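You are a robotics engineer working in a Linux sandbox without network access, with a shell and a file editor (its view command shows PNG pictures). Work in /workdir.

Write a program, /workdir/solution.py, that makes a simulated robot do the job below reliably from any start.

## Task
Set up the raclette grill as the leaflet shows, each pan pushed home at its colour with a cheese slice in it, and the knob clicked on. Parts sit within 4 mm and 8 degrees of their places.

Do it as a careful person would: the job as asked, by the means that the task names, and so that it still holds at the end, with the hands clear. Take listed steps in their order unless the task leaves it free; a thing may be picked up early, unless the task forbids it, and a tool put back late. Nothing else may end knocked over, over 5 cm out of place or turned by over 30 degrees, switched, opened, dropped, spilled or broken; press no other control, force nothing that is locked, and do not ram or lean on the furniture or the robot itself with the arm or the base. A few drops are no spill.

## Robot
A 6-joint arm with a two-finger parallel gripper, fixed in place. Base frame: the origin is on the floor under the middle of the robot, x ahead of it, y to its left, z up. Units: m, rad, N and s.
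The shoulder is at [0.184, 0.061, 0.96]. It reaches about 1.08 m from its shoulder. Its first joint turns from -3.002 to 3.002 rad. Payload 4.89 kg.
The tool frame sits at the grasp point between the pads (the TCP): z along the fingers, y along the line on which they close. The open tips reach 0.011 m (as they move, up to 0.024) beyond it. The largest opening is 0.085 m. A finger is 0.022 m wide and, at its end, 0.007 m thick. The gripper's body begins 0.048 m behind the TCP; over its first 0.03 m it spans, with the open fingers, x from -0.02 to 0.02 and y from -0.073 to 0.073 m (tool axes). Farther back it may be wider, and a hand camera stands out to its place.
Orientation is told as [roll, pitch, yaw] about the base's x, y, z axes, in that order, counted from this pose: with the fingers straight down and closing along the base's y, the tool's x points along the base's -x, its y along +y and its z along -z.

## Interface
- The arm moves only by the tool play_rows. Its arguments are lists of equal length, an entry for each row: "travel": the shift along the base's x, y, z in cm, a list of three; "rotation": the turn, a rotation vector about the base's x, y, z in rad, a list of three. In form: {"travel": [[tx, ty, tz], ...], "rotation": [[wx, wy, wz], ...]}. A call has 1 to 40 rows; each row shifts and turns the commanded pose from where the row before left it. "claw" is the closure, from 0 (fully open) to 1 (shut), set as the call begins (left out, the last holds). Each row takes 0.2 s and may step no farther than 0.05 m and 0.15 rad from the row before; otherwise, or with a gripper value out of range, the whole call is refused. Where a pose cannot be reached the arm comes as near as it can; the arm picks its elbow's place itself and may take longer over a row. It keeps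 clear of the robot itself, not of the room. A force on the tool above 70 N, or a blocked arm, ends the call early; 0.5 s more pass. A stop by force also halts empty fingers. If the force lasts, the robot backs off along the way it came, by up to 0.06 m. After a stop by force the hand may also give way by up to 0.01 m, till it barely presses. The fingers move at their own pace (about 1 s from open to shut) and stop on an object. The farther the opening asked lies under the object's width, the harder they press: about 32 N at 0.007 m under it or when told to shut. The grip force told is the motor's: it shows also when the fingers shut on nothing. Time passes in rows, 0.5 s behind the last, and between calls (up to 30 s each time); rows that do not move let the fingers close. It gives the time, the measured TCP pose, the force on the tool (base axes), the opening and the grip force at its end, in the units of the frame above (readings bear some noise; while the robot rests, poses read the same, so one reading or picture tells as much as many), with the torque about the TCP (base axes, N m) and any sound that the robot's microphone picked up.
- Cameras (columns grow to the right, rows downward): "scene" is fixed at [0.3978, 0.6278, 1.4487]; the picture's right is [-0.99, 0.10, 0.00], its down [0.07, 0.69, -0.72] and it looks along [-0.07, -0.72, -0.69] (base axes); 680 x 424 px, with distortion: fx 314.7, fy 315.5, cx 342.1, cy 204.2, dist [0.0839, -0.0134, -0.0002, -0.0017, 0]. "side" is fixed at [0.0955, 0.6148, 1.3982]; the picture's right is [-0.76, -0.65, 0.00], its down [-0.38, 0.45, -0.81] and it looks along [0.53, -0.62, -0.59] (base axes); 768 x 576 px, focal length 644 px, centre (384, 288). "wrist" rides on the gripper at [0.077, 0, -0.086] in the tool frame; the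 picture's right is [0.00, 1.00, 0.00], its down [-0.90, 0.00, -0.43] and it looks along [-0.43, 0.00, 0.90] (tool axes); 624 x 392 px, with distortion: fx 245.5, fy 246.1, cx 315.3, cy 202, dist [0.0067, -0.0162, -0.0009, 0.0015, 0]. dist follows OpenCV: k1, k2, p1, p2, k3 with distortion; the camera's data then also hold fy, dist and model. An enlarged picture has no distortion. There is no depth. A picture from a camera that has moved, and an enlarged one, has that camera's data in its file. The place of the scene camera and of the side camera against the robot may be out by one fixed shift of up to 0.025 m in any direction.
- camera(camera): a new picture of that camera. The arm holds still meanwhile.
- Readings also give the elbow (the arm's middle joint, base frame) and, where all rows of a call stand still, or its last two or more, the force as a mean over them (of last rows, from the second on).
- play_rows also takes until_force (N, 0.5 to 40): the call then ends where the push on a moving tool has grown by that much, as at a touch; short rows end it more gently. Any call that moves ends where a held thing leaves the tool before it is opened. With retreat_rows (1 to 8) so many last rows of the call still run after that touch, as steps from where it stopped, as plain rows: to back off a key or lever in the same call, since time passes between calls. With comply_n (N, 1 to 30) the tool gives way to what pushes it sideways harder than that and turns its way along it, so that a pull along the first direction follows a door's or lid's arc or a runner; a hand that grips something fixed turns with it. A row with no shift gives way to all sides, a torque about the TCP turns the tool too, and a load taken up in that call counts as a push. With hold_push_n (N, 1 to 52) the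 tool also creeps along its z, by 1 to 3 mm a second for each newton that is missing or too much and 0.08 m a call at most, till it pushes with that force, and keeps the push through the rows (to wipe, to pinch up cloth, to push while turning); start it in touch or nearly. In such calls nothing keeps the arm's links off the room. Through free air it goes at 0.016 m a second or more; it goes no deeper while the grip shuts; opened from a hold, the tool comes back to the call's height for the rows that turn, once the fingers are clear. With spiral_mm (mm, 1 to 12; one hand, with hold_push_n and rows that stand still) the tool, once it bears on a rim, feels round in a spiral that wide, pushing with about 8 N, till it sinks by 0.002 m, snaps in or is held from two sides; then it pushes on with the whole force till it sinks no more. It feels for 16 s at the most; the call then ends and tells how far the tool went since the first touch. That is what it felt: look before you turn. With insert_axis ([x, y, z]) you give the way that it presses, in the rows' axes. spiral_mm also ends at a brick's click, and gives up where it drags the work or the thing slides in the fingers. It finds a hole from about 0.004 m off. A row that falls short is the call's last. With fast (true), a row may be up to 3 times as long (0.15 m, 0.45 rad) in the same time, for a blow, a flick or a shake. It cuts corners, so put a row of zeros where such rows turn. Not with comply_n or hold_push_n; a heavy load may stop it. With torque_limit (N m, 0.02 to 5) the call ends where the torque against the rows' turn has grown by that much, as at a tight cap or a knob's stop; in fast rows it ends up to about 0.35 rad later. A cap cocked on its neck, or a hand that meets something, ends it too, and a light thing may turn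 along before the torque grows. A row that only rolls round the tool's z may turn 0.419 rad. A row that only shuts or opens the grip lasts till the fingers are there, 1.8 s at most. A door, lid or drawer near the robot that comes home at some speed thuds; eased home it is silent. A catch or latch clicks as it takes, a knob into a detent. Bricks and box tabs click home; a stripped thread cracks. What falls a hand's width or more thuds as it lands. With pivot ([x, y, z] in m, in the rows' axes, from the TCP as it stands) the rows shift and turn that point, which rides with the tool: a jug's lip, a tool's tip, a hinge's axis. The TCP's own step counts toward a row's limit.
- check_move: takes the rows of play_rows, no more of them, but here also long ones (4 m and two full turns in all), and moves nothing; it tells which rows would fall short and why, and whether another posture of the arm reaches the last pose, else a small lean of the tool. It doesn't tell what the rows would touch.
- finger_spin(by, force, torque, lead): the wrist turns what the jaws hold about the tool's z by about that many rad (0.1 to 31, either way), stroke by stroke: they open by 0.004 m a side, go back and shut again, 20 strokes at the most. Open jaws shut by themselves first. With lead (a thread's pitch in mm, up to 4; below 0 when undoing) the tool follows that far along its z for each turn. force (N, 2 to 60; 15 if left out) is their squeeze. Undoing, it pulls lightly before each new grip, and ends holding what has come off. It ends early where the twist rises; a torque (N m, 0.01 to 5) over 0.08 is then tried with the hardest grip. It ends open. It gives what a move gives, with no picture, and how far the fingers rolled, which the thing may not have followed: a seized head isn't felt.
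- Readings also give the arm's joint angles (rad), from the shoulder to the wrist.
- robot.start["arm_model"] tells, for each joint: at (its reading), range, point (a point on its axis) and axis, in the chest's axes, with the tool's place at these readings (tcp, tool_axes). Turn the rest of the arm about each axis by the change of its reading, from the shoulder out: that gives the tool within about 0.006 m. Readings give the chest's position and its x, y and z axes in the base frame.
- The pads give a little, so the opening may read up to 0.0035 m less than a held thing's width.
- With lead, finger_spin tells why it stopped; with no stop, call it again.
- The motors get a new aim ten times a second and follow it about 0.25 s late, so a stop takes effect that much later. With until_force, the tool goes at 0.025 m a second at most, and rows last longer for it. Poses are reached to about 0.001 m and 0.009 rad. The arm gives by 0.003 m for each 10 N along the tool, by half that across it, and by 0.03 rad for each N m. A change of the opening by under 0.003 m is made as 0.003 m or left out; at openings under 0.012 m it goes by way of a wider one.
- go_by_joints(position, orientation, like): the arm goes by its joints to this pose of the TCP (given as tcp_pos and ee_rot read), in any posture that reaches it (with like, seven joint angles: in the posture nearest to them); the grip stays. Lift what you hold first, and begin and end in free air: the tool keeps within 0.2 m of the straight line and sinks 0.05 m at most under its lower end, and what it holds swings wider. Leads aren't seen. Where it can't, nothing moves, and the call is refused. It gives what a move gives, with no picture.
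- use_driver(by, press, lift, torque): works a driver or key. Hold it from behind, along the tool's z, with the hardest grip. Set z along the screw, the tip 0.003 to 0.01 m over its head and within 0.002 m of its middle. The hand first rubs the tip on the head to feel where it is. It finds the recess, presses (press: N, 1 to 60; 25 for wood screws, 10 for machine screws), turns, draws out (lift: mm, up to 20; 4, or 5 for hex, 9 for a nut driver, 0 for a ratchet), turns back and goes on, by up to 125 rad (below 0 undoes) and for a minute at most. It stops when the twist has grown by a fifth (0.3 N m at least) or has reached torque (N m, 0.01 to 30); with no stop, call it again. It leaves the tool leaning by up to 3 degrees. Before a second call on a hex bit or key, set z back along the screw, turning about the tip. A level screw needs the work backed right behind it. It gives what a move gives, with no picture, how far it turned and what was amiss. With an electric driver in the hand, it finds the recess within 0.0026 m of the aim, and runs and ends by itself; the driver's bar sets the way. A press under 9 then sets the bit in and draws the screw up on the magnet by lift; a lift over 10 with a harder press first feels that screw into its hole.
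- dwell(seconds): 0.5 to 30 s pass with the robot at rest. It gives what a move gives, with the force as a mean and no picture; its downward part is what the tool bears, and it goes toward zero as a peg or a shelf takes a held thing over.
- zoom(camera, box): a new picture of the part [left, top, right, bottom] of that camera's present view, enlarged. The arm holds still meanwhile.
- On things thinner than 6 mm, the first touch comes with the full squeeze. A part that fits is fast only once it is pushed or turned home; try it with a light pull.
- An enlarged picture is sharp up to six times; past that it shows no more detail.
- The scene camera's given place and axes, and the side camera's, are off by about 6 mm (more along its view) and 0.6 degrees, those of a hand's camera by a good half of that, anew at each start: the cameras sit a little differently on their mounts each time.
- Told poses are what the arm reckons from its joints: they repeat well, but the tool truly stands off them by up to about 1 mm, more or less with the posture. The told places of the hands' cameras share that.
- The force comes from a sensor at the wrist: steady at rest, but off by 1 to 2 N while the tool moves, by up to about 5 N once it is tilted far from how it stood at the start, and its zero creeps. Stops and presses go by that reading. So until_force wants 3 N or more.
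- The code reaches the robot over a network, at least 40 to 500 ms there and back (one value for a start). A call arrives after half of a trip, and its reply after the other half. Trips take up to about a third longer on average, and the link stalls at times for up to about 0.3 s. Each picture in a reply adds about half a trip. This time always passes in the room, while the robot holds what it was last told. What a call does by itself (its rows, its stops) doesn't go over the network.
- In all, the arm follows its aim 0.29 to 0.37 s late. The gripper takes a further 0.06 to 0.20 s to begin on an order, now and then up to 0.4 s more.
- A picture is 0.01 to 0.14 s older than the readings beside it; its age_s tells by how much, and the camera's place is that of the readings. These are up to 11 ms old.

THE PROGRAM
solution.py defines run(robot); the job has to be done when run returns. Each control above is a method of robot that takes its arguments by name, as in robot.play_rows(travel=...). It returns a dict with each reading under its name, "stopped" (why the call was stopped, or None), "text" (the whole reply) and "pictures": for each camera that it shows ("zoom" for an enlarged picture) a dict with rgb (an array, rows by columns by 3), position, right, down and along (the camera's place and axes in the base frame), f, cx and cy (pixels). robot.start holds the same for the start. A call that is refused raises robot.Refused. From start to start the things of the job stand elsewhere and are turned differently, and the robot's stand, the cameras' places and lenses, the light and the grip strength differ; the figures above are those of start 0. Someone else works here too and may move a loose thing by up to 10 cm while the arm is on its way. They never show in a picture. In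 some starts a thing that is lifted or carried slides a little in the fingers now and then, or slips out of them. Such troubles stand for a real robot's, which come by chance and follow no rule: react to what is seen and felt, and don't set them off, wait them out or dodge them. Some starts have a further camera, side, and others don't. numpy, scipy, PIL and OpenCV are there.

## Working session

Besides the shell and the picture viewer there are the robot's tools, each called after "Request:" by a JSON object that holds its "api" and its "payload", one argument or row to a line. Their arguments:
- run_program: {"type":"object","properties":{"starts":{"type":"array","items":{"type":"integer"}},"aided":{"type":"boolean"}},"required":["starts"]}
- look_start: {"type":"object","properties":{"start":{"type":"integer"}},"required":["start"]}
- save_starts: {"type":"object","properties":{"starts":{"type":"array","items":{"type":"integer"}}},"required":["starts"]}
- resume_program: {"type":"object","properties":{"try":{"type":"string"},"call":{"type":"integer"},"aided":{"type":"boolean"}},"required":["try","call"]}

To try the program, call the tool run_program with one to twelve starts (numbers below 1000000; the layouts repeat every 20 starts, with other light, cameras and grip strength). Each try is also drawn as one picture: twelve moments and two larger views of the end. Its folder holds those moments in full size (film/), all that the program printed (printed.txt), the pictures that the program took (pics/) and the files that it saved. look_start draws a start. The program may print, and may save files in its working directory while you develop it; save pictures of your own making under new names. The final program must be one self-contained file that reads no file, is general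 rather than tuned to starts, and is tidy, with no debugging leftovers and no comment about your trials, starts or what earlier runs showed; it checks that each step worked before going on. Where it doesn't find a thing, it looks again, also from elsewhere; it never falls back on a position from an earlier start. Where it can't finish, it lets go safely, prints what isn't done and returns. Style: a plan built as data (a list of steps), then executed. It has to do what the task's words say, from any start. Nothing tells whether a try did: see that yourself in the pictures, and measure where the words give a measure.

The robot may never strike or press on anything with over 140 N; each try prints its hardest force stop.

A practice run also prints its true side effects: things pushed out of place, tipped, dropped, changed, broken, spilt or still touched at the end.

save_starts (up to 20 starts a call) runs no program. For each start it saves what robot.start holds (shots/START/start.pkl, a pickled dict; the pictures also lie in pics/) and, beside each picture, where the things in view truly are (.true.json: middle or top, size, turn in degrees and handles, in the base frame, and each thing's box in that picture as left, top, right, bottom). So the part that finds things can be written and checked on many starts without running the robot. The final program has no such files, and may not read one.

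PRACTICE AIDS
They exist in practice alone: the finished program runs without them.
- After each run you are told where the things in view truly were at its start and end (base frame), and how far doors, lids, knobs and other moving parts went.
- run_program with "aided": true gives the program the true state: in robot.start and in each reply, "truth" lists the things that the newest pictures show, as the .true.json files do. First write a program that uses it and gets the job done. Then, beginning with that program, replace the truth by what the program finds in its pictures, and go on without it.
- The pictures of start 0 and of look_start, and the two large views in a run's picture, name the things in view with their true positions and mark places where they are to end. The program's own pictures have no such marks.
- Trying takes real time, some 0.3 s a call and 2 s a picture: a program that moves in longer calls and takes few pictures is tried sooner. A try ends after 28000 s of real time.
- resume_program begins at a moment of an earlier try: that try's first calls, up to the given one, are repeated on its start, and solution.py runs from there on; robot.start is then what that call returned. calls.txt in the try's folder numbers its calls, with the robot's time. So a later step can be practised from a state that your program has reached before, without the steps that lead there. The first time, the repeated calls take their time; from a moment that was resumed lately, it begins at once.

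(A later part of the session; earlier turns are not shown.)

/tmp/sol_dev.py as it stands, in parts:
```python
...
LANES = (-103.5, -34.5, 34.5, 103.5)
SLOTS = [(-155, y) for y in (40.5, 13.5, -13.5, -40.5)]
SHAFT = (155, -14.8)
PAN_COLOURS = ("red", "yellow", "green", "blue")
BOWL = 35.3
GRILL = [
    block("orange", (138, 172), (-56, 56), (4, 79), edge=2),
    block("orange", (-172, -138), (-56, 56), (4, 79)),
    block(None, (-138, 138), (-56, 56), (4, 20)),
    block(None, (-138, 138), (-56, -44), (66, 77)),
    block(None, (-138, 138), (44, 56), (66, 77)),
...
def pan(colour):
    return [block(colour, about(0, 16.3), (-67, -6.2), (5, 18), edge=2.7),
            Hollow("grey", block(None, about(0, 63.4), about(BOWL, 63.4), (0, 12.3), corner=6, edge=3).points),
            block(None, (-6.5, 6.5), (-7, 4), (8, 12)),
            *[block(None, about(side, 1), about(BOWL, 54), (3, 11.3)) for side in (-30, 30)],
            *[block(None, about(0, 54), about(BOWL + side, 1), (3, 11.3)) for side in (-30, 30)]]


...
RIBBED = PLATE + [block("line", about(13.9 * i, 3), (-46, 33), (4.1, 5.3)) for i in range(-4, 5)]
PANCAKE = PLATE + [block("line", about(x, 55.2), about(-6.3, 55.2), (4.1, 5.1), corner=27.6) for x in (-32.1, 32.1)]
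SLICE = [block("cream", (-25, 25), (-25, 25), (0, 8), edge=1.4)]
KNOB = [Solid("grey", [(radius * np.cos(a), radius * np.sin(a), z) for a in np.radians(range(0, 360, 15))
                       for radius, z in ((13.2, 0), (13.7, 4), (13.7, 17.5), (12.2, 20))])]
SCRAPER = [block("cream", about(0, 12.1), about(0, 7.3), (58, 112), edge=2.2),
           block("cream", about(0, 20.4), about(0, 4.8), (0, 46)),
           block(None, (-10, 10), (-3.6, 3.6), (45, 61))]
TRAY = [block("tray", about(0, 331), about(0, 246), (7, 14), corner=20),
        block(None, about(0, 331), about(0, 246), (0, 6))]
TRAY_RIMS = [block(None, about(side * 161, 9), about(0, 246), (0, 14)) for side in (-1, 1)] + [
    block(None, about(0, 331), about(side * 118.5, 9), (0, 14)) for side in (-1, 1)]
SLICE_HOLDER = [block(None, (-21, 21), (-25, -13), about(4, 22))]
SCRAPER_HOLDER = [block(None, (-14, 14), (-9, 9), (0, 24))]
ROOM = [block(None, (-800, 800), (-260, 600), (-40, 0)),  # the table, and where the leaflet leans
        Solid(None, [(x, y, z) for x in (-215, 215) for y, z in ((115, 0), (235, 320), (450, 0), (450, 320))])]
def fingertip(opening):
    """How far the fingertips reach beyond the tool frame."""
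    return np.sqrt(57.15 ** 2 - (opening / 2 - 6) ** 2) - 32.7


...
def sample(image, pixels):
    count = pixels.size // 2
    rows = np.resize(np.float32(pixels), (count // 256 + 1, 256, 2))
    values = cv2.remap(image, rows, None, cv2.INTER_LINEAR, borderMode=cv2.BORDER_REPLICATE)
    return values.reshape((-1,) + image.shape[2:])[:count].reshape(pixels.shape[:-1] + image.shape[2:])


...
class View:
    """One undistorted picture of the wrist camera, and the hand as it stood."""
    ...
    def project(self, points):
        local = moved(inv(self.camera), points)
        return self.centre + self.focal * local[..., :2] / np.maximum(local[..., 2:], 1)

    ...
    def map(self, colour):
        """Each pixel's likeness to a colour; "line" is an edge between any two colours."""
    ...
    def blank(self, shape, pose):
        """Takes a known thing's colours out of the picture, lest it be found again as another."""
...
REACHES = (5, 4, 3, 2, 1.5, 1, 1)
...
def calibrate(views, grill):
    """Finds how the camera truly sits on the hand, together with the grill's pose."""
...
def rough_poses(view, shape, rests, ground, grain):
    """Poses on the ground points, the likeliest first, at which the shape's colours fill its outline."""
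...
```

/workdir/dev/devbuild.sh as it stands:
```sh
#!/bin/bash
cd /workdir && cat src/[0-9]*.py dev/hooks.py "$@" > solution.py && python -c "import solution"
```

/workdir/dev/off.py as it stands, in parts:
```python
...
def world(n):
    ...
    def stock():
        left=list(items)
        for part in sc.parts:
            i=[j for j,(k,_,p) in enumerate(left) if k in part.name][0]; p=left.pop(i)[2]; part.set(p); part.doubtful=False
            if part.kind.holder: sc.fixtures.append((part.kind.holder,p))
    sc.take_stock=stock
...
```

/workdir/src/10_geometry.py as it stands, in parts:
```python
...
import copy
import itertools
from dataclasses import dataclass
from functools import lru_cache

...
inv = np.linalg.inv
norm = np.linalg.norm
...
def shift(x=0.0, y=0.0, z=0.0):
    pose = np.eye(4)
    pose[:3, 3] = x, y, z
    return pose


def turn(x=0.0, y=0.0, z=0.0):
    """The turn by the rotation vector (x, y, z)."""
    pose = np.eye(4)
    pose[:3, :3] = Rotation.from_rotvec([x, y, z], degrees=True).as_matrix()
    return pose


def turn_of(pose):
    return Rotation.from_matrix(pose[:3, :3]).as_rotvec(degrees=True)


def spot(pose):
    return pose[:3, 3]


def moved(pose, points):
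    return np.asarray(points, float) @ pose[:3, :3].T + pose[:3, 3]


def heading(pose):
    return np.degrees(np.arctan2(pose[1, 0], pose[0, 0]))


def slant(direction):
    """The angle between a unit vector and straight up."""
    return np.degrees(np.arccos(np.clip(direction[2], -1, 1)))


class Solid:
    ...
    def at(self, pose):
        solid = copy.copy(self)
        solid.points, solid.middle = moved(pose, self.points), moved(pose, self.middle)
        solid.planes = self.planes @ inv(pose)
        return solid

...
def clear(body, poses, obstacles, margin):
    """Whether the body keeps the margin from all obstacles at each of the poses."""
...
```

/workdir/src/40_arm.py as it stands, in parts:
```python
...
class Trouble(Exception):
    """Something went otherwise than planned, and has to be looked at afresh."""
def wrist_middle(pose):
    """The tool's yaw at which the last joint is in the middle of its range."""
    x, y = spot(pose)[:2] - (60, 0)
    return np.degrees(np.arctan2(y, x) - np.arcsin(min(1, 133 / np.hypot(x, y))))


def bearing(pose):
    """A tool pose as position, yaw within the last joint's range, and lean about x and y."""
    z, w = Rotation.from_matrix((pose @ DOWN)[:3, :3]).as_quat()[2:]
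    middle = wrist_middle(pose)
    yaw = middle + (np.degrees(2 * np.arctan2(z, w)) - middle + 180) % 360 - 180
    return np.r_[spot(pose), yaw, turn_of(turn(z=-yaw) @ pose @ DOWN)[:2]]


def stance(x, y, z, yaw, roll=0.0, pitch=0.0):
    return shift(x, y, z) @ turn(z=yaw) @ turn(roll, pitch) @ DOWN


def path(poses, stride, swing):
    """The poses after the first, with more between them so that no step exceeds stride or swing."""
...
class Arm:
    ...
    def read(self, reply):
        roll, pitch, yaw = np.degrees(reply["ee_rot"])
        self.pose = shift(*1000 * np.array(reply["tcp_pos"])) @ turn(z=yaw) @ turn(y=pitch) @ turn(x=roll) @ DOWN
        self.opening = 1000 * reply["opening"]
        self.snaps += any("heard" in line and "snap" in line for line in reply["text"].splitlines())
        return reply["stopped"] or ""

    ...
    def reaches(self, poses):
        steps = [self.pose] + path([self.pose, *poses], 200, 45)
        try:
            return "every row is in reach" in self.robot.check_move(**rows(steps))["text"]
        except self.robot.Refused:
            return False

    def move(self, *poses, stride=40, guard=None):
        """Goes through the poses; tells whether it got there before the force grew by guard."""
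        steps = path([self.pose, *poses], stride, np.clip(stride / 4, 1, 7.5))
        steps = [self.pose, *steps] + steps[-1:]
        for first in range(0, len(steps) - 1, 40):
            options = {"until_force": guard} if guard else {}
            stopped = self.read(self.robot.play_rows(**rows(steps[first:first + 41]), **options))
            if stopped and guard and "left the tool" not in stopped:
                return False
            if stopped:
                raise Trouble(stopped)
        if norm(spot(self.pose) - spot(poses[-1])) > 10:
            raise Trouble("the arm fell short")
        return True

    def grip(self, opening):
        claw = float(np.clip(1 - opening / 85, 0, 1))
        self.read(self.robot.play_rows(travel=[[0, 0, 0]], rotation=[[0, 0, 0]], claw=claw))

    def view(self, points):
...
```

View /workdir/v/a.png

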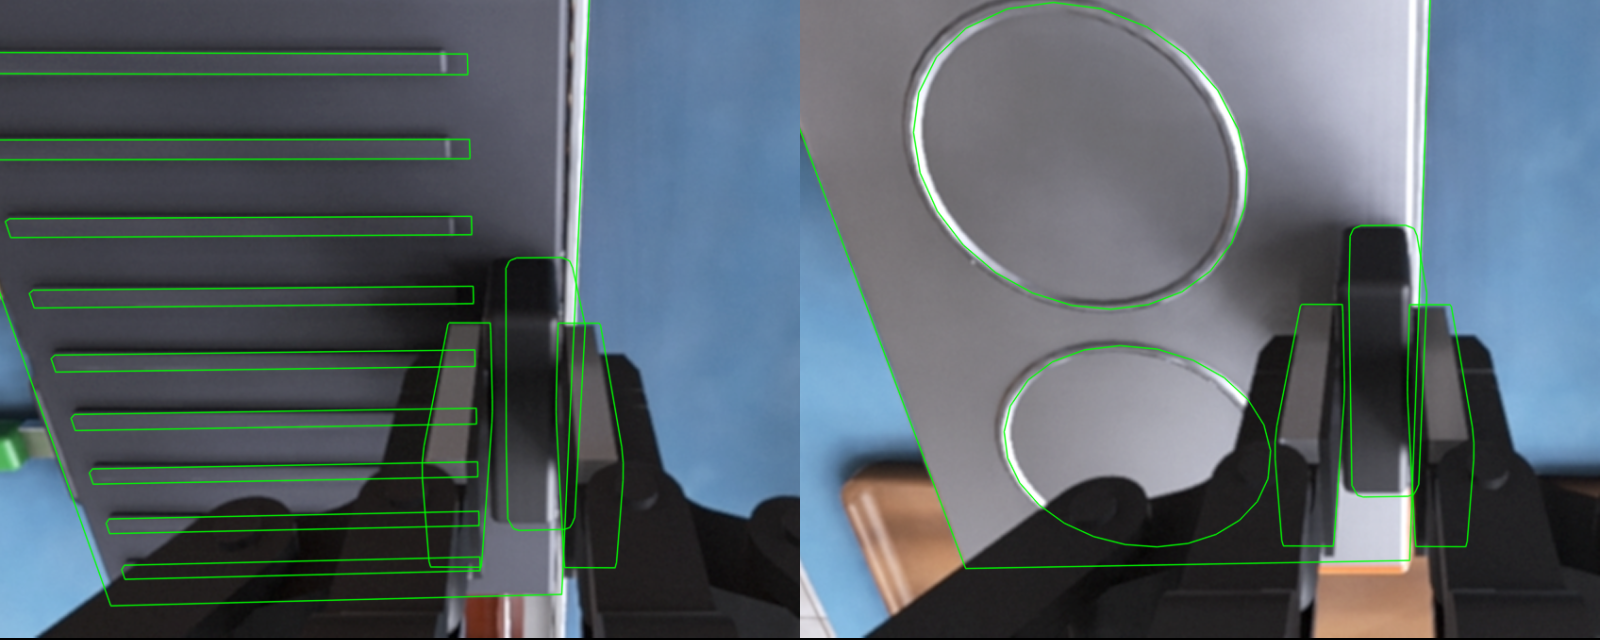

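```bash
cd /workdir; cat > src/50_kinds.py <<'E'
# ---------------------------------------------------------------- how each kind of part is handled

SAME = np.eye(4)
ALLOWED = (3.6, 7)  # a little inside the 4 mm and 8 degrees that the task allows


def spun(pose, step, span=360):
    return [turn(z=angle) @ pose for angle in np.arange(0, span, step)]


@dataclass
class Grasp:
    """The fingertips' place in the part's frame, and the part's width between them."""
    tip: tuple
    spin: float
    lean: float
    width: float

    @property
    def tool(self):
        return stance(*self.tip, self.spin, 0, self.lean) @ shift(z=-fingertip(self.width))


@dataclass
class Leg:
    """A guarded stretch of the way in. A touch within slack of its end counts as getting there."""
    end: np.ndarray
    stride: float
    guard: float = 4
    slack: float = 1


@dataclass
class Kind:
    shape: list
    rests: list                # poses on level ground as it is laid out
    least_support: float
    fallen: list = ()          # further poses on level ground, after a fall
    twins: list = (SAME,)      # turns that leave it looking the same
    grasps: list = ()          # the best first
    endings: list = (SAME,)    # poses against its seat at which it may be let go
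    entry: tuple = (0, 0, 25)  # where it is lined up, from that ending
    way_in: list = ()
    tolerance: tuple = ALLOWED
    lift: float = 30
    draw: float = 0            # how far it has to be drawn back to come free of the grill
    squeeze: float = 85        # how far under its width the fingers are told to shut
    clicks: bool = False
    holder: list = ()
    grain: float = 3           # the step in which it is searched for


def pan_kind(colour):
    return Kind(
        pan(colour), spun(SAME, 10), 0.55,
        grasps=[Grasp((0, y, 5), 90, lean, 16) for y in (-55, -35) for lean in (14, 0, -15)], entry=(0, -96, 12),
        way_in=[Leg(shift(0, -4, 12), 5), Leg(shift(0, -4, 0), 1.5, 3, 7), Leg(shift(0, 0.7, 0), 1, 4, 3)],
        tolerance=(2.5, 3), draw=100)


def plate_kind(shape):
    return Kind(
        shape, spun(SAME, 10), 0.45,
        grasps=[Grasp((0, 45, 11), spin, lean, 12) for lean in (0, 15, -15) for spin in (0, 180)],
        way_in=[Leg(shift(z=9), 5), Leg(shift(z=-1), 1, 4, 3)], tolerance=(2.5, 1.4), grain=6)


SLICE_KIND = Kind(
    SLICE, spun(shift(0, 4, 25) @ turn(x=90), 15, 180), 0.5, fallen=spun(SAME, 15, 90),
    twins=spun(SAME, 90) + spun(shift(z=8) @ turn(y=180), 90),
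    grasps=[Grasp((0, 11, z), 90 * side, lean * side, 50) for z, lean in ((4, 60), (4.5, 25), (1.5, 0)) for side in (1, -1)],
    endings=spun(shift(0, -24.2, 1.5) @ turn(x=25) @ shift(0, 25, 0), 90), entry=(0, 0, 35),
    way_in=[Leg(shift(z=4), 5), Leg(SAME, 1.5, 3, 3)], squeeze=2.5, holder=SLICE_HOLDER)
KNOB_KIND = Kind(
    KNOB, [SAME], 0.33, fallen=spun(shift(0, 10, 14) @ turn(x=90), 20), twins=spun(SAME, 90),
    grasps=[Grasp((0, 0, 9), spin, 0, 27.5) for spin in (0, 45)], endings=spun(SAME, 90),
    way_in=[Leg(shift(z=12), 5), Leg(shift(z=5), 1.5, 6, 2), Leg(shift(z=-8), 2, 28, 20)],
    tolerance=(3.6, 90), clicks=True)
SCRAPER_KIND = Kind(
    SCRAPER, spun(SAME, 45, 180), 0.3, fallen=spun(shift(0, 56, 3.6) @ turn(x=90), 6), twins=spun(SAME, 180),
    grasps=[Grasp((0, 0, 92), 0, 0, 7)] + [Grasp((0, -1.5, 92), 90, lean, 12) for lean in (-45, 45)],
    endings=spun(SAME, 180) + spun(shift(z=22), 180), entry=(0, 0, 55),
    way_in=[Leg(shift(z=4), 3), Leg(shift(z=-0.7), 1, 4, 4)], lift=45, holder=SCRAPER_HOLDER)
GRILL_KIND = Kind(GRILL, [turn(z=angle) for angle in range(-130, -49, 5)], 0.35, grain=8)
TRAY_KIND = Kind(TRAY, [turn(z=angle) for angle in range(-25, 26, 5)], 0.4, grain=8)


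class Part:
    """A thing whose pose is kept against what bears it: the hand, the grill, a pan, or else the room."""

    def __init__(self, name, kind):
        self.name, self.kind, self.base, self.local, self.doubtful = name, kind, None, None, True

    @property
    def known(self):
        return self.local is not None and (not isinstance(self.base, Part) or self.base.known)

    @property
    def pose(self):
        return self.local if self.base is None else self.base.pose @ self.local

    @property
    def middle(self):
        points = np.vstack([solid.points for solid in self.kind.shape])
        return moved(self.pose, (points.min(axis=0) + points.max(axis=0)) / 2)

    def set(self, pose, base=None):
        self.base, self.local = base, pose if base is None else inv(base.pose) @ pose

    def rides(self, base):
        return self.base is base or isinstance(self.base, Part) and self.base.rides(base)

    def surround(self, margin):
        points = np.vstack([moved(self.pose, solid.points) for solid in self.kind.shape])
        return np.vstack([points + margin * step for step in np.r_[np.eye(3), -np.eye(3)]])


E
cat > src/60_scene.py <<'E'
# ---------------------------------------------------------------- the table and what lies on it

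TABLE_HEIGHT = 740  # roughly; the grill's pose gives it exactly

# How far a pose may be out, along and about x, y and z.
LEVEL = (8, 8, 0.7, 0.05, 0.05, 20)
NEARLY = (4, 4, 0.3, 0.05, 0.05, 1)
STEADY = (1, 1, 0.3, 0.05, 0.05, 0.4)
SEATED = (3, 3, 2, 2, 2, 5)
TILTED = (8, 8, 8, 20, 20, 20)
IN_HAND = (2, 0.3, 2, 0.5, 3, 0.7)


def grid(middle, radius, grain):
    steps = np.arange(-radius, radius, grain)
    return np.stack(np.meshgrid(steps, steps, [0.0]), axis=-1).reshape(-1, 3) + middle


def patch(middle, depth, width):
    return middle + np.array(list(itertools.product((-depth, depth), (-width, width), (0, 50))))


def apart(shape, a, b):
    """The farthest that a corner of the shape at one pose lies from those at the other."""
    corners = np.vstack([solid.points[::4] for solid in shape[:2]])
    every = np.vstack([solid.points for solid in shape[:2]])
    return norm(moved(a, corners)[:, None] - moved(b, every), axis=2).min(axis=1).max()


def distinct(shape, poses, gap, count):
    kept = []
    for pose in poses:
        if len(kept) < count and all(apart(shape, pose, other) > gap for other in kept):
            kept.append(pose)
    return kept


def raised(pose, height):
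    return shift(z=max(0, height - pose[2, 3])) @ pose


def solids(things):
    return [solid.at(pose) for shape, pose in things for solid in shape if solid.colour != "line"]


class Scene:
    def __init__(self, arm):
        self.arm, self.grill = arm, Part("grill", GRILL_KIND)
        self.parts, self.trays, self.holders, self.room = [], [], [], []

    def known(self):
        return [part for part in [self.grill, *self.parts] if part.known]

    def riders(self, base):
        return [part for part in self.known() if part.rides(base)]

    def screens(self, part):
        return [(other.kind.shape, other.pose) for other in self.known() if other is not part] + self.holders

    def obstacles(self, without=()):
        things = [(part.kind.shape, part.pose) for part in self.known() if part not in without]
        return solids(things + [(TRAY[1:] + TRAY_RIMS, tray) for tray in self.trays] + self.holders + self.room)

    def ground(self, points):
        """The points that are over the table, set on the table, a tray or the grill."""
        points = points.copy()
        points[:, 2] = self.room[0][1][2, 3]
        tops = [(tray, (160, 118), 6) for tray in self.trays] + [(self.grill.pose, (172, 56), 79)] * self.grill.known
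        for pose, half, height in tops:
            points[(abs(moved(inv(pose), points)[:, :2]) < half).all(axis=1), 2] += height
        return points[(abs(moved(inv(self.room[0][1]), points)[:, :2]) < (650, 260)).all(axis=1)]

    # ---- getting about

    def route(self, target):
        """The lowest way to the target that is clear of everything and within reach."""
        start, load = self.arm.pose, self.riders(self.arm)
        body = self.arm.body() + solids([(part.kind.shape, inv(start) @ part.pose) for part in load])
        obstacles = self.obstacles(load)
        if not clear(body, [target], obstacles, 2) or abs(bearing(target)[3] - wrist_middle(target)) > 165:
            return None
        along = self.room[0][1][:3, 0]
        corner = shift(*along * (along @ (spot(start) - spot(target)))) @ target
        refusals = 0
        for height in min(start[2, 3], target[2, 3]) + np.arange(0, 330, 15):
            for between in [[], [corner]][:1 + bool(load)]:
                way = [raised(pose, height) for pose in (start, *between, target)]
                if clear(body, path(way, 15, 8), obstacles, 7) and clear(body, path([way[-1], target], 15, 8), obstacles, 2):
                    if self.arm.reaches(way + [target]):
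                        return way + [target]
                    refusals += 1
                    if refusals > 3 or not self.arm.reaches([target]):
                        return None
        return None

    def travel(self, *targets):
        """Goes to the first of the targets that it can get to."""
        way = next(filter(None, map(self.route, targets)), None)
        if way is None:
            raise Trouble("there is no clear way")
        self.arm.move(*way, stride=25 if self.riders(self.arm) else 40)

    def look(self, points, distance, swing, pitch=-12):
        """Points the hand at the points, its camera swung aside from the robot's side, and takes a picture."""
        middle = (points.min(axis=0) + points.max(axis=0)) / 2
        yaw = np.degrees(np.arctan2(middle[1], middle[0]))
        self.travel(*[stance(*middle, yaw + swing * share, 0, lean) @ shift(z=-distance - more)
                      for more, share, lean in itertools.product((0, 60), (1, 0.5), (pitch, 0, 15, -35))])
        return self.arm.view(points)

    # ---- finding things

    def survey(self):
        """Finds the grill and the trays, and calibrates the camera on the grill."""
        for x, y, yaw in ((560, 50, 0), (480, 200, 25), (480, -100, -25), (650, 50, 0)):
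            self.arm.move(stance(x, y, TABLE_HEIGHT + 400, yaw, 0, 12))
            table = grid((x, y, TABLE_HEIGHT), 600, GRILL_KIND.grain)
            table = table[abs(table[:, 0] - x) < 250]
            overview = self.arm.view(table)
            for _, pose in self.candidates([overview], self.grill, table, GRILL_KIND.rests)[:1]:
                self.grill.set(pose)
                self.room = [(ROOM, pose)]
                views = [self.look(self.grill.surround(15), 150, swing, 0) for swing in (0, 55, -55)]
                self.arm.mount, pose = calibrate(views, pose)
                self.grill.set(pose)
                if self.refit(self.grill, views, STEADY):
                    self.grill.doubtful, self.room, overview.mount = False, [(ROOM, pose)], self.arm.mount
                    for side in (-1, 1):
                        beside = table[side * moved(inv(pose), table)[:, 0] > 250] + (0, 0, pose[2, 3] - TABLE_HEIGHT)
                        found = self.candidates([overview], Part("tray", TRAY_KIND), beside, TRAY_KIND.rests)
                        self.trays += [tray for _, tray in found[:1]]
                    return views
            self.grill.set(None)
        raise Trouble("the grill is not to be seen")

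    def take_stock(self):
        """Looks at both sides of the grill and notes where each part lies."""
        sights = []
        for side in (-1, 1):
            middle = moved(self.grill.pose, (side * 335, 0, 0))
            middle = next((spot(tray) for tray in self.trays if norm(spot(tray) - middle) < 150), middle)
            sights.append((middle, [self.look(patch(middle, 150, 110), 200, side * swing) for swing in (-35, 35)]))
        for part in self.parts:
            kind, found = part.kind, []
            for middle, views in sights:
                ground = self.ground(grid(middle, 165, kind.grain))
                found += [(support, pose, views) for support, pose in self.candidates(
                    views, part, ground[abs(ground[:, 1] - middle[1]) < 125], kind.rests, kind.holder)]
            if found:
                _, pose, views = max(found, key=lambda item: item[0])
                part.set(pose)
                part.doubtful = False
                if kind.holder:
                    self.square(part, views)
                for view in views:
                    view.blank(kind.shape, part.pose)

    def square(self, part, views):
        """Notes a part's holder. Holders stand square on their tray, whose turn is the easier to see."""
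        tray = min(self.trays, key=lambda tray: norm(spot(tray) - part.middle), default=part.pose)
        angle = (heading(tray) - heading(part.pose) + 45) % 90 - 45
        if abs(angle) < 20:
            part.set(shift(*part.middle) @ turn(z=angle) @ shift(*-part.middle) @ part.pose)
        self.holders.append((part.kind.holder, part.pose))
        self.refit(part, views, NEARLY)

    def candidates(self, views, part, ground, rests, holder=()):
        """Where the pictures may show the part: (support, pose), the best first."""
        shape, grain = [*part.kind.shape, *holder], part.kind.grain
        rough = [pose for view in views for pose in distinct(shape, rough_poses(view, shape, rests, ground, grain), 5 * grain, 4)]
        fits = [fit(views, shape, pose, LEVEL, screens=self.screens(part), reaches=(2 * grain, 1.5 * grain) + REACHES)
                for pose in distinct(shape, rough, grain, 8)]
        return sorted([(support, pose) for pose, support in fits if support > 0.7 * part.kind.least_support],
                      key=lambda item: -item[0])

    def refit(self, part, views, *spreads, frame=None, credit=0):
        """Corrects the part's pose if the pictures bear it out, and tells whether they do."""
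        frame = shift(*part.middle) if frame is None else frame
        best, bar = None, part.kind.least_support
        for spread in spreads:
            offsets = [side * spread[axis] * np.eye(3)[axis] for axis in range(3) if spread[axis] >= 2 for side in (1.5, -1.5)]
            for offset in [np.zeros(3), *offsets]:
                if bar < 0.7:
                    start = shift(*frame[:3, :3] @ offset) @ part.pose
                    pose, support = fit(views, part.kind.shape, start, spread, frame, self.screens(part), credit=credit)
                    if support > bar:
                        best, bar = pose, support + 0.04
            bar += 0.04 * (best is not None)
        if best is not None:
            part.set(best, part.base)
        return best is not None

    def study(self, part, *spreads):
        """Looks closely from two sides at where the part should be, and tells whether it is there."""
        views = [self.look(part.surround(30), 110, swing) for swing in (-45, 45)]
        if part.base is not None and not self.refit(part.base, views, STEADY, credit=30):
            part.base.doubtful = True
        part.doubtful = not self.refit(part, views, *spreads)
        for rider in self.parts:
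            if rider.base is part and part is not self.grill:
                rider.doubtful = part.doubtful or not self.refit(rider, views, SEATED)
        return not part.doubtful

    def search(self, part):
        """Looks for a lost part round its last place, and then all over the table."""
        kind, table = part.kind, self.room[0][1]
        places = [moved(table, (x, y, 0)) for x in (-540, -335, -110, 110, 335, 540) for y in (-110, 60)]
        if part.known:
            last = np.r_[part.middle[:2], table[2, 3]]
            places = [last] + sorted(places, key=lambda place: norm(place - last))
        for middle in places:
            part.set(None)
            with suppress(Trouble):
                views = [self.look(patch(middle, 130, 130), 180, swing) for swing in (-35, 35)]
                for view, other in itertools.product(views, self.known()):
                    if not other.doubtful:
                        view.blank(other.kind.shape, other.pose)
                ground = self.ground(grid(middle, 150, kind.grain))
                for _, pose in self.candidates(views, part, ground, [*kind.rests, *kind.fallen])[:2]:
                    part.set(pose)
                    if self.study(part, LEVEL, TILTED):
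                        return
        part.set(None)
        raise Trouble(f"the {part.name} is not to be seen")

    def locate(self, part):
        """Makes sure of where the part is."""
        if part.doubtful:
            self.arm.grip(85)
            if not part.known or not self.study(part, SEATED if part.base else LEVEL, TILTED):
                self.search(part)


E
cat > src/70_job.py <<'E'
# ---------------------------------------------------------------- the job

TRIES = 6
HOVER = 70
NUDGES = [shift(x, y) for x, y in ((0, 0), (0, 0), (1, 0), (-1, 0), (0, 1), (0, -1))]


@dataclass(eq=False)
class Step:
    """Bring the part to its seat on the base."""
    words: str
    part: Part
    base: Part
    seat: np.ndarray
    tries: int = 0
    placings: int = 0

    @property
    def goal(self):
        return self.base.pose @ self.seat

    @property
    def done(self):
        """Whether the part was seen at its seat. It is set again only once for a small error."""
        if self.part.doubtful or not (self.part.known and self.base.known):
            return False
        distance, angle = self.part.kind.tolerance if self.placings < 2 else np.maximum(self.part.kind.tolerance, ALLOWED)
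        errors = [inv(self.goal) @ self.part.pose @ twin for twin in self.part.kind.twins]
        return any(norm(spot(error)) < distance and norm(turn_of(error)) < angle and slant(error[:3, 2]) < ALLOWED[1]
                   for error in errors)


def lane_colours(views, grill):
    """The colours of the tabs before the lanes, from the slot end on."""
    def likeness(colour, x):
        tab = moved(grill, [(x + dx, y, z) for dx in (-12, 0, 12) for y, z in ((-56, 13), (-53, 20))])
        return sum(sample(view.map(colour), view.project(tab)).sum() for view in views)

    return max(itertools.permutations(PAN_COLOURS), key=lambda order: sum(map(likeness, order, LANES)))


def make_plan(scene, colours):
    grill = scene.grill
    pans = [Part(f"{colour} pan", pan_kind(colour)) for colour in colours]
    ribbed, pancake = Part("ribbed plate", plate_kind(RIBBED)), Part("pancake plate", plate_kind(PANCAKE))
    slices = [Part("cheese slice", SLICE_KIND) for _ in pans]
    scrapers = [Part("scraper", SCRAPER_KIND) for _ in SLOTS]
    knob = Part("knob", KNOB_KIND)
    scene.parts = [*pans, pancake, ribbed, *slices, *scrapers, knob]
    scene.take_stock()
    for row in (slices, scrapers):
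        row.sort(key=lambda part: part.pose[0, 3] if part.known else np.inf)
    plan = []
    for part, cheese, x in reversed(list(zip(pans, slices, LANES))):
        plan += [Step(f"lay a slice in the {part.name}", cheese, part, shift(0, BOWL, 4)),
                 Step(f"push the {part.name} home", part, grill, shift(x, -36, 20))]
    plan += [Step("set the ribbed plate on", ribbed, grill, shift(-69, 0, 74)),
             Step("set the pancake plate on", pancake, grill, shift(69, 0, 74)),
             Step("click the knob on", knob, grill, shift(*SHAFT, 79))]
    return plan + [Step(f"stand scraper {n} in its slot", part, grill, shift(*slot, 40) @ turn(z=90))
                   for n, (part, slot) in enumerate(zip(scrapers, SLOTS), 1)]


class Worker:
    def __init__(self, scene):
        self.scene, self.arm = scene, scene.arm
        self.origin = None  # where the part in the hand was taken from

    def choose(self, step):
        """The best way to grip the part that is clear and in reach both where it lies and at its seat."""
        part, kind = step.part, step.part.kind
        here, there = self.scene.obstacles(), self.scene.obstacles([part, *self.scene.riders(part)])
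        options = []
        for (rank, grasp), twin, ending in itertools.product(enumerate(kind.grasps), kind.twins, kind.endings):
            pick, put = part.pose @ twin @ grasp.tool, step.goal @ ending @ grasp.tool
            leans = [slant(-tool[:3, 2]) for tool in (pick, put)]
            twists = [abs(bearing(tool)[3] - wrist_middle(tool)) for tool in (pick, put)]
            if max(leans) < 52 and max(twists) < 160:
                swing = abs(bearing(pick)[3] - bearing(put)[3])
                options.append((30 * rank + sum(leans) / 2 + 2 * ending[2, 3] + (swing + sum(twists)) / 20,
                                grasp, twin, ending, pick, put))
        for _, grasp, twin, ending, pick, put in sorted(options, key=lambda option: option[0]):
            entry = step.goal @ shift(*kind.entry) @ ending @ grasp.tool
            for spare in (16, 7):
                if clear(self.arm.body(grasp.width + spare), [shift(z=z) @ pick for z in (0, 15, 30, 50)], here, 0.2):
                    if clear(self.arm.body(grasp.width + 6), [put], there, 0.2) and self.arm.reaches(
                            [shift(z=HOVER) @ pick, pick, shift(z=HOVER) @ pick, entry, put]):
                        return grasp, twin, ending, spare
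                    break
        raise Trouble(f"there is no way to grip the {part.name}")

    def fetch(self, step):
        """Takes the part up, and tells how it is held and how it is to end."""
        arm, scene, part, kind = self.arm, self.scene, step.part, step.part.kind
        arm.grip(85)
        for _ in range(3):
            grasp, twin, ending, spare = self.choose(step)
            expected = part.pose
            scene.travel(*[shift(z=HOVER + more) @ part.pose @ twin @ grasp.tool for more in (0, 40)])
            if not scene.refit(part, [arm.view(part.surround(12))], NEARLY):
                raise Trouble(f"the {part.name} is not where it was")
            if apart(kind.shape, expected, part.pose) < 3:
                break
        part.set(part.pose @ twin, part.base)
        pick = part.pose @ grasp.tool
        arm.grip(grasp.width + spare)
        arm.move(shift(z=35) @ pick)
        if not self.ease([(shift(z=4) @ pick, Leg(SAME, 5)), (pick, Leg(SAME, 2, 4, 2.5))]):
            raise Trouble(f"the fingers met something beside the {part.name}")
        arm.grip(grasp.width - kind.squeeze)
        if abs(arm.opening - grasp.width + 1) > 3:
            raise Trouble(f"the fingers missed the {part.name}")
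        self.origin = part.pose
        off = inv(arm.pose) @ pick
        part.set(arm.pose @ shift(*spot(off) * (1, 0, 1)) @ turn(y=turn_of(off)[1]) @ inv(grasp.tool), arm)
        way = [shift(z=kind.lift) @ part.pose]
        if kind.draw and not clear(kind.shape, way, solids([(GRILL, scene.grill.pose)]), 1):
            way = [shift(z=10) @ part.pose @ shift(y=back) for back in (0, -kind.draw)]
        if not arm.move(*[pose @ inv(part.local) for pose in way], stride=5, guard=8):
            raise Trouble(f"the {part.name} is stuck")
        return grasp, ending

    def ease(self, legs):
        """Goes along (tool pose, leg) pairs, and tells whether it came to the end."""
        lack = np.zeros(3)
        for target, leg in legs:
            if not self.arm.move(shift(*lack) @ target, stride=leg.stride, guard=leg.guard):
                short = spot(self.arm.pose) - spot(target) - lack
                if norm(short) > leg.slack:
                    return False
                lack[2] += short[2]
        return True

    def in_hand(self, part):
        return self.scene.refit(part, [self.arm.view(part.surround(8))], IN_HAND, frame=self.arm.pose @ shift(z=12),
                                credit=10)

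    def put(self, step, grasp, ending):
        """Lines the part up by picture, eases it in and lets it go."""
        arm, scene, part, kind = self.arm, self.scene, step.part, step.part.kind

        def tool(offset):
            return step.goal @ offset @ ending @ inv(part.local)

        for nudge in NUDGES:
            scene.travel(tool(shift(*kind.entry)))
            if not scene.refit(step.base, [arm.view(patch(spot(step.goal), 80, 80))], STEADY, NEARLY, credit=30):
                step.base.doubtful = True
                raise Trouble(f"the {step.base.name} is not where it was")
            if not self.in_hand(part):
                raise Trouble(f"the {part.name} is not in the fingers as it should be")
            entry = tool(nudge @ shift(*kind.entry))
            arm.move(entry, stride=10)
            if self.ease([(tool(nudge @ leg.end), leg) for leg in kind.way_in]):
                step.placings += 1
                part.set(step.goal, step.base)
                return self.release()
            arm.move(shift(z=max(0, min(8, entry[2, 3] - arm.pose[2, 3]))) @ arm.pose, entry, stride=5, guard=8)
        raise Trouble(f"the {part.name} does not go in")

    def release(self):
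        self.arm.grip(self.arm.opening + 12)
        self.arm.move(shift(z=35) @ self.arm.pose, stride=10)

    def let_go(self, part):
        """After a mishap, sets what is still held back where it came from and takes the hand away."""
        arm = self.arm
        if part.base is arm:
            with suppress(Trouble):
                if arm.opening > 4 and (self.in_hand(part) or arm.opening < 40):
                    origin = self.origin @ inv(part.local)
                    if norm(spot(arm.pose) - spot(origin)) > part.kind.lift:
                        self.scene.travel(shift(z=part.kind.lift) @ origin)
                    arm.move(origin, stride=2, guard=4)
            part.set(part.pose)
        with suppress(Trouble):
            self.release()

    def attempt(self, step):
        """One try at a step: makes sure of where things are, moves the part if need be, and checks it."""
        scene, part = self.scene, step.part
        step.tries += 1
        try:
            for thing in (scene.grill, step.base, part):
                scene.locate(thing)
            if not step.done:
                part.doubtful = True
                self.put(step, *self.fetch(step))
                scene.locate(part)
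        except Trouble as trouble:
            print(f"To {step.words}: {trouble}.")
            self.let_go(part)


def run(robot):
    scene = Scene(Arm(robot))
    try:
        plan = make_plan(scene, lane_colours(scene.survey(), scene.grill.pose))
    except Trouble as trouble:
        print(f"Nothing is done: {trouble}.")
        return
    worker = Worker(scene)
    while step := next((step for step in plan if not step.done and step.tries < TRIES), None):
        worker.attempt(step)
    for step in plan:
        if not step.done:
            print(f"Not done: {step.words}.")
E
python - <<'E'
def sub(f,a,b):
    s=open(f).read(); assert s.count(a)==1,(f,a,s.count(a)); open(f,'w').write(s.replace(a,b))
sub('src/10_geometry.py','import itertools\n','import itertools\nfrom contextlib import suppress\n')
sub('src/40_arm.py','''        steps = path([self.pose, *poses], stride, np.clip(stride / 4, 1, 7.5))
        steps = [self.pose, *steps] + steps[-1:]
''','''        stops = [self.pose] + [pose for pose in poses for _ in range(2)]  # a still row keeps each corner sharp
        steps = [self.pose] + path(stops, stride, np.clip(stride / 4, 1, 7.5))
''')
sub('src/40_arm.py','''        claw = float(np.clip(1 - opening / 85, 0, 1))
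        self.read(self.robot.play_rows(travel=[[0, 0, 0]], rotation=[[0, 0, 0]], claw=claw))
''','''        if min(opening, self.opening) < 84:
            claw = float(np.clip(1 - opening / 85, 0, 1))
            self.read(self.robot.play_rows(travel=[[0, 0, 0]], rotation=[[0, 0, 0]], claw=claw))
''')
E
cat > dev/hooks.py <<'E'


# ======== development hooks (not part of the final program)
import pickle as _pk, time as _tm, traceback as _tb, sys as _sys
np.set_printoptions(precision=1, suppress=True, linewidth=200)
_D = dict(n=0, truth=None, t=0, fits=[], sup=[])
_read = Arm.read
def _r(self, reply):
    if reply.get('truth'): _D['truth'] = reply['truth']
    _D['t'] = reply['time']; _D['F'] = reply['wrist_force']; _D['G'] = reply['gripper_force']; s = _read(self, reply)
    for l in reply['text'].splitlines():
        if 'heard' in l or 'out of reach' in l: print(f"      ! {_D['t']:.0f}s", l[:150])
    if s and 'changed by as much' not in s: print(f"      ! {_D['t']:.0f}s stopped", s[:90], spot(self.pose))
    return s
Arm.read = _r
_view = Arm.view
def _v(self, points):
    v = _view(self, points)
    _D['n'] += 1; v.n = _D['n']; v.truth = _D['truth']
    _pk.dump(dict(rgb=cv2.imencode('.jpg', np.uint8(_D['rgb']), [1, 97, cv2.IMWRITE_JPEG_SAMPLING_FACTOR, 0x111111])[1], told=v.told, tool=v.tool, opening=v.opening, mount=v.mount, f=v.focal, c=v.centre, truth=v.truth), open(f'v{v.n:03d}.pk', 'wb'))
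    return v
Arm.view = _v
_vi = View.__init__
def _vinit(self, picture, *a): _D['rgb'] = picture['rgb']; _vi(self, picture, *a)
View.__init__ = _vinit
def _nm(part): return {'cheese slice': 'slice'}.get(part.name, part.name.split()[0])
def _err(part, truth):
    c = part.middle + (0, 0, -2)*np.array(part.name == 'grill'); T = [t for t in (truth or []) if _nm(part) in t['name']]
    if not T: return ''
    t = min(T, key=lambda t: norm(1000*np.array(t['centre'])-c)); q = part.pose
    return f"err {c-1000*np.array(t['centre'])} yaw {(heading(q)-t['yaw']+45)%90-45:.1f} tilt {slant(q[:3,2]):.1f}/{t['tilt']}"
_fit = fit
def fit(*a, **k):
    q, s = _fit(*a, **k); _D['sup'].append((s, q)); return q, s
def _pack(screens, c): return [([(x.colour, x.points, isinstance(x, Hollow)) for x in sh], p) for sh, p in screens if norm(spot(p)-c) < 250]
_refit = Scene.refit
def _rf(self, part, views, *spreads, **k):
    _D['sup'] = []; prior, c = part.pose, part.middle; ok = _refit(self, part, views, *spreads, **k); who = _sys._getframe(1).f_code.co_name
    F = views[-1].tool[:3, :3] if spreads[0] is IN_HAND else np.eye(3); S = [s for s, q in _D['sup']]
    used = [i for i, (s, q) in enumerate(_D['sup']) if np.allclose(q, part.pose, atol=1e-6)]
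    if who != 'square': print(f"    {'fit' if ok else 'FAIL'} {who} {_nm(part)} v{[v.n for v in views]} sup {S[0]:.2f}" + (f"->{S[used[0]]:.2f}#{used[0]}" if used and used[0] else f"(max {max(S):.2f})" if not ok else '') + f" d {(part.middle-c)@F} {turn_of(part.pose@inv(prior))@F} {_err(part, views[-1].truth)}")
    _D['fits'].append(dict(who=who, name=_nm(part), v=[v.n for v in views], prior=prior, pose=part.pose if ok else max(_D['sup'], key=lambda x: x[0])[1], sup=max(S), spread=spreads[0], frame=k.get('frame'), screens=_pack(self.screens(part), c)))
    return ok
Scene.refit = _rf
_cand = Scene.candidates
def _cd(self, views, part, *a):
    _D['sup'] = []; r = _cand(self, views, part, *a); who = _sys._getframe(1).f_code.co_name
    if who == 'search':
        print(f"    candidates {part.name} v{[v.n for v in views]}", [(round(s, 2), spot(q).round().tolist(), round(slant(q[:3, 2]))) for s, q in sorted(_D['sup'], key=lambda x: -x[0])[:3]],
              'truth', [(t['centre'], t['yaw'], t['tilt']) for t in (views[0].truth or []) if _nm(part) in t['name']])
        for s, q in sorted(_D['sup'], key=lambda x: -x[0])[:1]: _D['fits'].append(dict(who=who, name=_nm(part), v=[v.n for v in views], prior=q, pose=q, sup=s, spread=LEVEL, frame=None, screens=_pack(self.screens(part), spot(q))))
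    return r
Scene.candidates = _cd
_move = Arm.move
def _m(self, *poses, **k):
    ok = _move(self, *poses, **k)
    if k.get('guard') and (not ok or k['stride'] <= 1 or k['guard'] > 5): print(f"    move {k['stride']}/{k['guard']}N {'free' if ok else 'TOUCH'} short {spot(self.pose)-spot(poses[-1])} F {_D['F']} op {self.opening:.1f} g {_D['G']}")
    return ok
Arm.move = _m
_attempt = Worker.attempt
def _p(self, step):
    print(f"[{_D['t']:.0f}s] {step.words} try {step.tries+1}"); _attempt(self, step)
    if step.part.known and step.base.known:
        e = min([inv(step.goal) @ step.part.pose @ t for t in step.part.kind.twins], key=lambda e: norm(turn_of(e))); print('    DONE' if step.done else '    UNDONE', spot(e), turn_of(e))
Worker.attempt = _p
_choose = Worker.choose
def _c(self, step):
    r = _choose(self, step); print('    choose', step.part.kind.grasps.index(r[0]), 'pick', bearing(step.part.pose@r[1]@r[0].tool).round(), 'put', bearing(step.goal@r[2]@r[0].tool).round(), r[3]); return r
Worker.choose = _c
_stock = Scene.take_stock
def _s(self):
    print('mount', spot(self.arm.mount), turn_of(self.arm.mount), 'grill', spot(self.grill.pose), round(heading(self.grill.pose), 1), 'trays', [(spot(t).round(), round(heading(t), 1)) for t in self.trays]); _stock(self)
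    for p in self.parts:
        e = _err(p, list(_D['all'].values())) if p.known else 'MISSING'
        print('  stock', p.name, p.middle.round() if p.known else '', round(heading(p.pose)) if p.known else '', e)
Scene.take_stock = _s
_run = run
_D['all'] = {}
class _Spy:
    def __init__(s, r): s.__dict__['r'] = r
    def __getattr__(s, k): return getattr(s.r, k)
    def zoom(s, **k):
        o = s.r.zoom(**k); _D['truth'] = o.get('truth'); _D['all'].update({(t['name'], tuple(t['centre'])): t for t in _D['truth'] or []}); return o
def run(robot):
    try: _run(_Spy(robot))
    except Exception: print(_tb.format_exc())
    _pk.dump(_D['fits'], open('fits.pk', 'wb')); print('end', _D['t'], 'cpu', _tm.process_time(), '\n'*3000)
E
sed -i 's/sc.fixtures/sc.holders/' dev/off.py; cd dev; python off.py 0; cd ..; dev/devbuild.sh
```

```text
lay a slice in the blue pan Grasp(tip=(0, 11, 4), spin=90, lean=60, width=50) [692. 397. 800.   0.   0. -30.] [735. 310. 788.   0.   0.  35.] 16
push the blue pan home Grasp(tip=(0, -55, 5), spin=90, lean=14, width=16) [716. 226. 775.  90.   0.  14.] [ 514. -114.  789.    1.    0.   14.] 16
lay a slice in the green pan Grasp(tip=(0, 11, 4), spin=90, lean=60, width=50) [622. 397. 800.   0.   0. -30.] [656. 310. 788.  -0.   0.  35.] 16
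push the green pan home Grasp(tip=(0, -55, 5), spin=90, lean=14, width=16) [637. 226. 775.  90.   0.  14.] [513. -45. 789.   1.   0.  14.] 16
lay a slice in the yellow pan Grasp(tip=(0, 11, 4), spin=90, lean=60, width=50) [552. 397. 800.   0.   0. -30.] [577. 310. 788.  -0.   0.  35.] 16
push the yellow pan home Grasp(tip=(0, -55, 5), spin=90, lean=14, width=16) [558. 226. 775.  90.   0.  14.] [511.  24. 789.   1.   0.  14.] 16
lay a slice in the red pan Grasp(tip=(0, 11, 4), spin=90, lean=60, width=50) [482. 397. 800.   0.   0. -30.] [498. 310. 788.   0.   0.  35.] 16
push the red pan home Grasp(tip=(0, -55, 5), spin=90, lean=14, width=16) [479. 226. 775.  90.   0.  14.] [510.  93. 789.   1.   0.  14.] 16
set the ribbed plate on Grasp(tip=(0, 45, 11), spin=0, lean=0, width=12) [ 693. -300.  781.  -90.   -0.   -0.] [641.  61. 849. -89.  -0.  -0.] 16
set the pancake plate on Grasp(tip=(0, 45, 11), spin=0, lean=0, width=12) [ 556. -300.  781.  -90.    0.   -0.] [643. -77. 849. -89.  -0.  -0.] 16
click the knob on Grasp(tip=(0, 0, 9), spin=0, lean=0, width=27.5) [ 723. -420.  779.    0.    0.   -0.] [ 585. -164.  852.    1.   -0.   -0.] 16
stand scraper 1 in its slot Grasp(tip=(0, 0, 92), spin=0, lean=0, width=7) [ 494. -423.  862.  -90.    0.   -0.] [635. 147. 896.   1.  -0.  -0.] 16
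stand scraper 2 in its slot Grasp(tip=(0, 0, 92), spin=0, lean=0, width=7) [ 550. -423.  862.  -90.    0.   -0.] [608. 146. 896.   1.  -0.  -0.] 16
stand scraper 3 in its slot Grasp(tip=(0, 0, 92), spin=0, lean=0, width=7) [ 606. -423.  862.  -90.    0.   -0.] [581. 146. 896.   1.  -0.  -0.] 16
stand scraper 4 in its slot Grasp(tip=(0, 0, 92), spin=0, lean=0, width=7) [ 662. -423.  862.  -90.   -0.   -0.] [554. 145. 896.   1.   0.  -0.] 16
```

Request:
{"api": "run_program", "payload": {
  "starts": [0,6],
  "aided": true
}}

```text
start 0: the program ran to its end; ended at 2140 s after 1305 calls; force stops 0; side effects: raclette right on the floor; picture: runs/017_start0/film.png
truly, at the start (base frame, m): raclette grill middle [0.597, -0.009, 0.784], turned -89.0 degrees; red raclette pan middle [0.479, 0.275, 0.755], turned 0.0 degrees; yellow raclette pan middle [0.558, 0.275, 0.755], turned 0.0 degrees; green raclette pan middle [0.637, 0.275, 0.755], turned 0.0 degrees; blue raclette pan middle [0.716, 0.275, 0.755], turned 0.0 degrees; raclette slice middle [0.493, 0.397, 0.771], turned -90.0 degrees; raclette slice middle [0.703, 0.397, 0.771], turned -90.0 degrees; raclette slice middle [0.563, 0.397, 0.771], turned -90.0 degrees; raclette slice middle [0.633, 0.397, 0.771], turned -90.0 degrees; ribbed plate middle [0.648, -0.3, 0.76], turned -90.0 degrees; pancake plate middle [0.511, -0.3, 0.76], turned -90.0 degrees; cheese scraper middle [0.662, -0.423, 0.802], turned -90.0 degrees; cheese scraper middle [0.606, -0.423, 0.802], turned -90.0 degrees; cheese scraper middle [0.55, -0.423, 0.802], turned -90.0 degrees; cheese scraper middle [0.494, -0.423, 0.802], turned -90.0 degrees; heat knob middle [0.723, -0.42, 0.756], turned -90.0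 degrees
truly, at the end (base frame, m): raclette grill middle [0.597, -0.003, 0.784], turned -88.0 degrees; red raclette pan middle [0.557, 0.098, 0.769], turned -88.0 degrees; yellow raclette pan middle [0.55, 0.305, 0.755], turned 6.0 degrees; green raclette pan middle [0.563, -0.039, 0.769], turned -87.0 degrees; blue raclette pan middle [0.712, 0.32, 0.755], turned 4.0 degrees; raclette slice middle [0.591, 0.1, 0.768], turned -178.0 degrees; raclette slice middle [0.711, 0.352, 0.754], turned -86.0 degrees; raclette slice middle [0.547, 0.337, 0.754], turned -84.0 degrees; raclette slice middle [0.598, -0.039, 0.768], turned -177.0 degrees; ribbed plate middle [0.547, -0.258, 0.745], turned 161.0 degrees; pancake plate middle [0.599, -0.073, 0.828], turned -88.0 degrees; cheese scraper middle [0.652, -0.458, 0.743], turned 178.0 degrees; cheese scraper middle [0.577, 0.153, 0.836], turned 2.0 degrees; cheese scraper middle [0.604, 0.154, 0.836], turned 2.0 degrees; cheese scraper middle [0.631, 0.155, 0.836], turned 2.0 degrees; heat knob middle [0.588, -0.158, 0.829], turned -88.0 degrees

start 6: the program ran to its end; ended at 5247 s after 2965 calls; force stops 0; side effects: none; picture: runs/017_start6/film.png
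truly, at the start (base frame, m): raclette grill middle [0.676, 0.043, 0.784], turned -89.0 degrees; red raclette pan middle [0.58, 0.325, 0.755], turned 0.0 degrees; yellow raclette pan middle [0.659, 0.324, 0.755], turned 0.0 degrees; green raclette pan middle [0.738, 0.324, 0.755], turned 0.0 degrees; blue raclette pan middle [0.817, 0.324, 0.755], turned 0.0 degrees; raclette slice middle [0.593, 0.447, 0.771], turned -90.0 degrees; raclette slice middle [0.803, 0.447, 0.771], turned -90.0 degrees; raclette slice middle [0.663, 0.447, 0.771], turned -90.0 degrees; raclette slice middle [0.733, 0.447, 0.771], turned -90.0 degrees; ribbed plate middle [0.748, -0.25, 0.76], turned -90.0 degrees; pancake plate middle [0.611, -0.25, 0.76], turned -90.0 degrees; cheese scraper middle [0.762, -0.373, 0.802], turned -90.0 degrees; cheese scraper middle [0.706, -0.373, 0.802], turned -90.0 degrees; cheese scraper middle [0.65, -0.373, 0.802], turned -90.0 degrees; cheese scraper middle [0.594, -0.373, 0.802], turned -90.0 degrees; heat knob middle [0.823, -0.37, 0.756], turned -90.0 degrees
truly, at the end (base frame, m): raclette grill middle [0.667, 0.151, 0.784], turned -95.0 degrees; red raclette pan middle [0.555, 0.398, 0.755], turned -18.0 degrees; yellow raclette pan middle [0.559, 0.353, 0.768], turned -53.0 degrees; green raclette pan middle [0.629, 0.119, 0.769], turned -95.0 degrees; blue raclette pan middle [0.807, 0.403, 0.755], turned -2.0 degrees; raclette slice middle [0.581, 0.528, 0.771], turned -90.0 degrees; raclette slice middle [0.809, 0.439, 0.754], turned -2.0 degrees; raclette slice middle [0.591, 0.374, 0.763], turned -142.0 degrees; raclette slice middle [0.665, 0.116, 0.768], turned -95.0 degrees; ribbed plate middle [0.747, -0.272, 0.76], turned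 -81.0 degrees; pancake plate middle [0.619, -0.255, 0.76], turned -87.0 degrees; cheese scraper middle [0.641, 0.31, 0.836], turned -5.0 degrees; cheese scraper middle [0.668, 0.307, 0.836], turned -5.0 degrees; cheese scraper middle [0.696, 0.303, 0.836], turned -5.0 degrees; cheese scraper middle [0.722, 0.303, 0.836], turned -5.0 degrees; heat knob middle [0.638, -0.002, 0.829], turned -92.0 degrees
```

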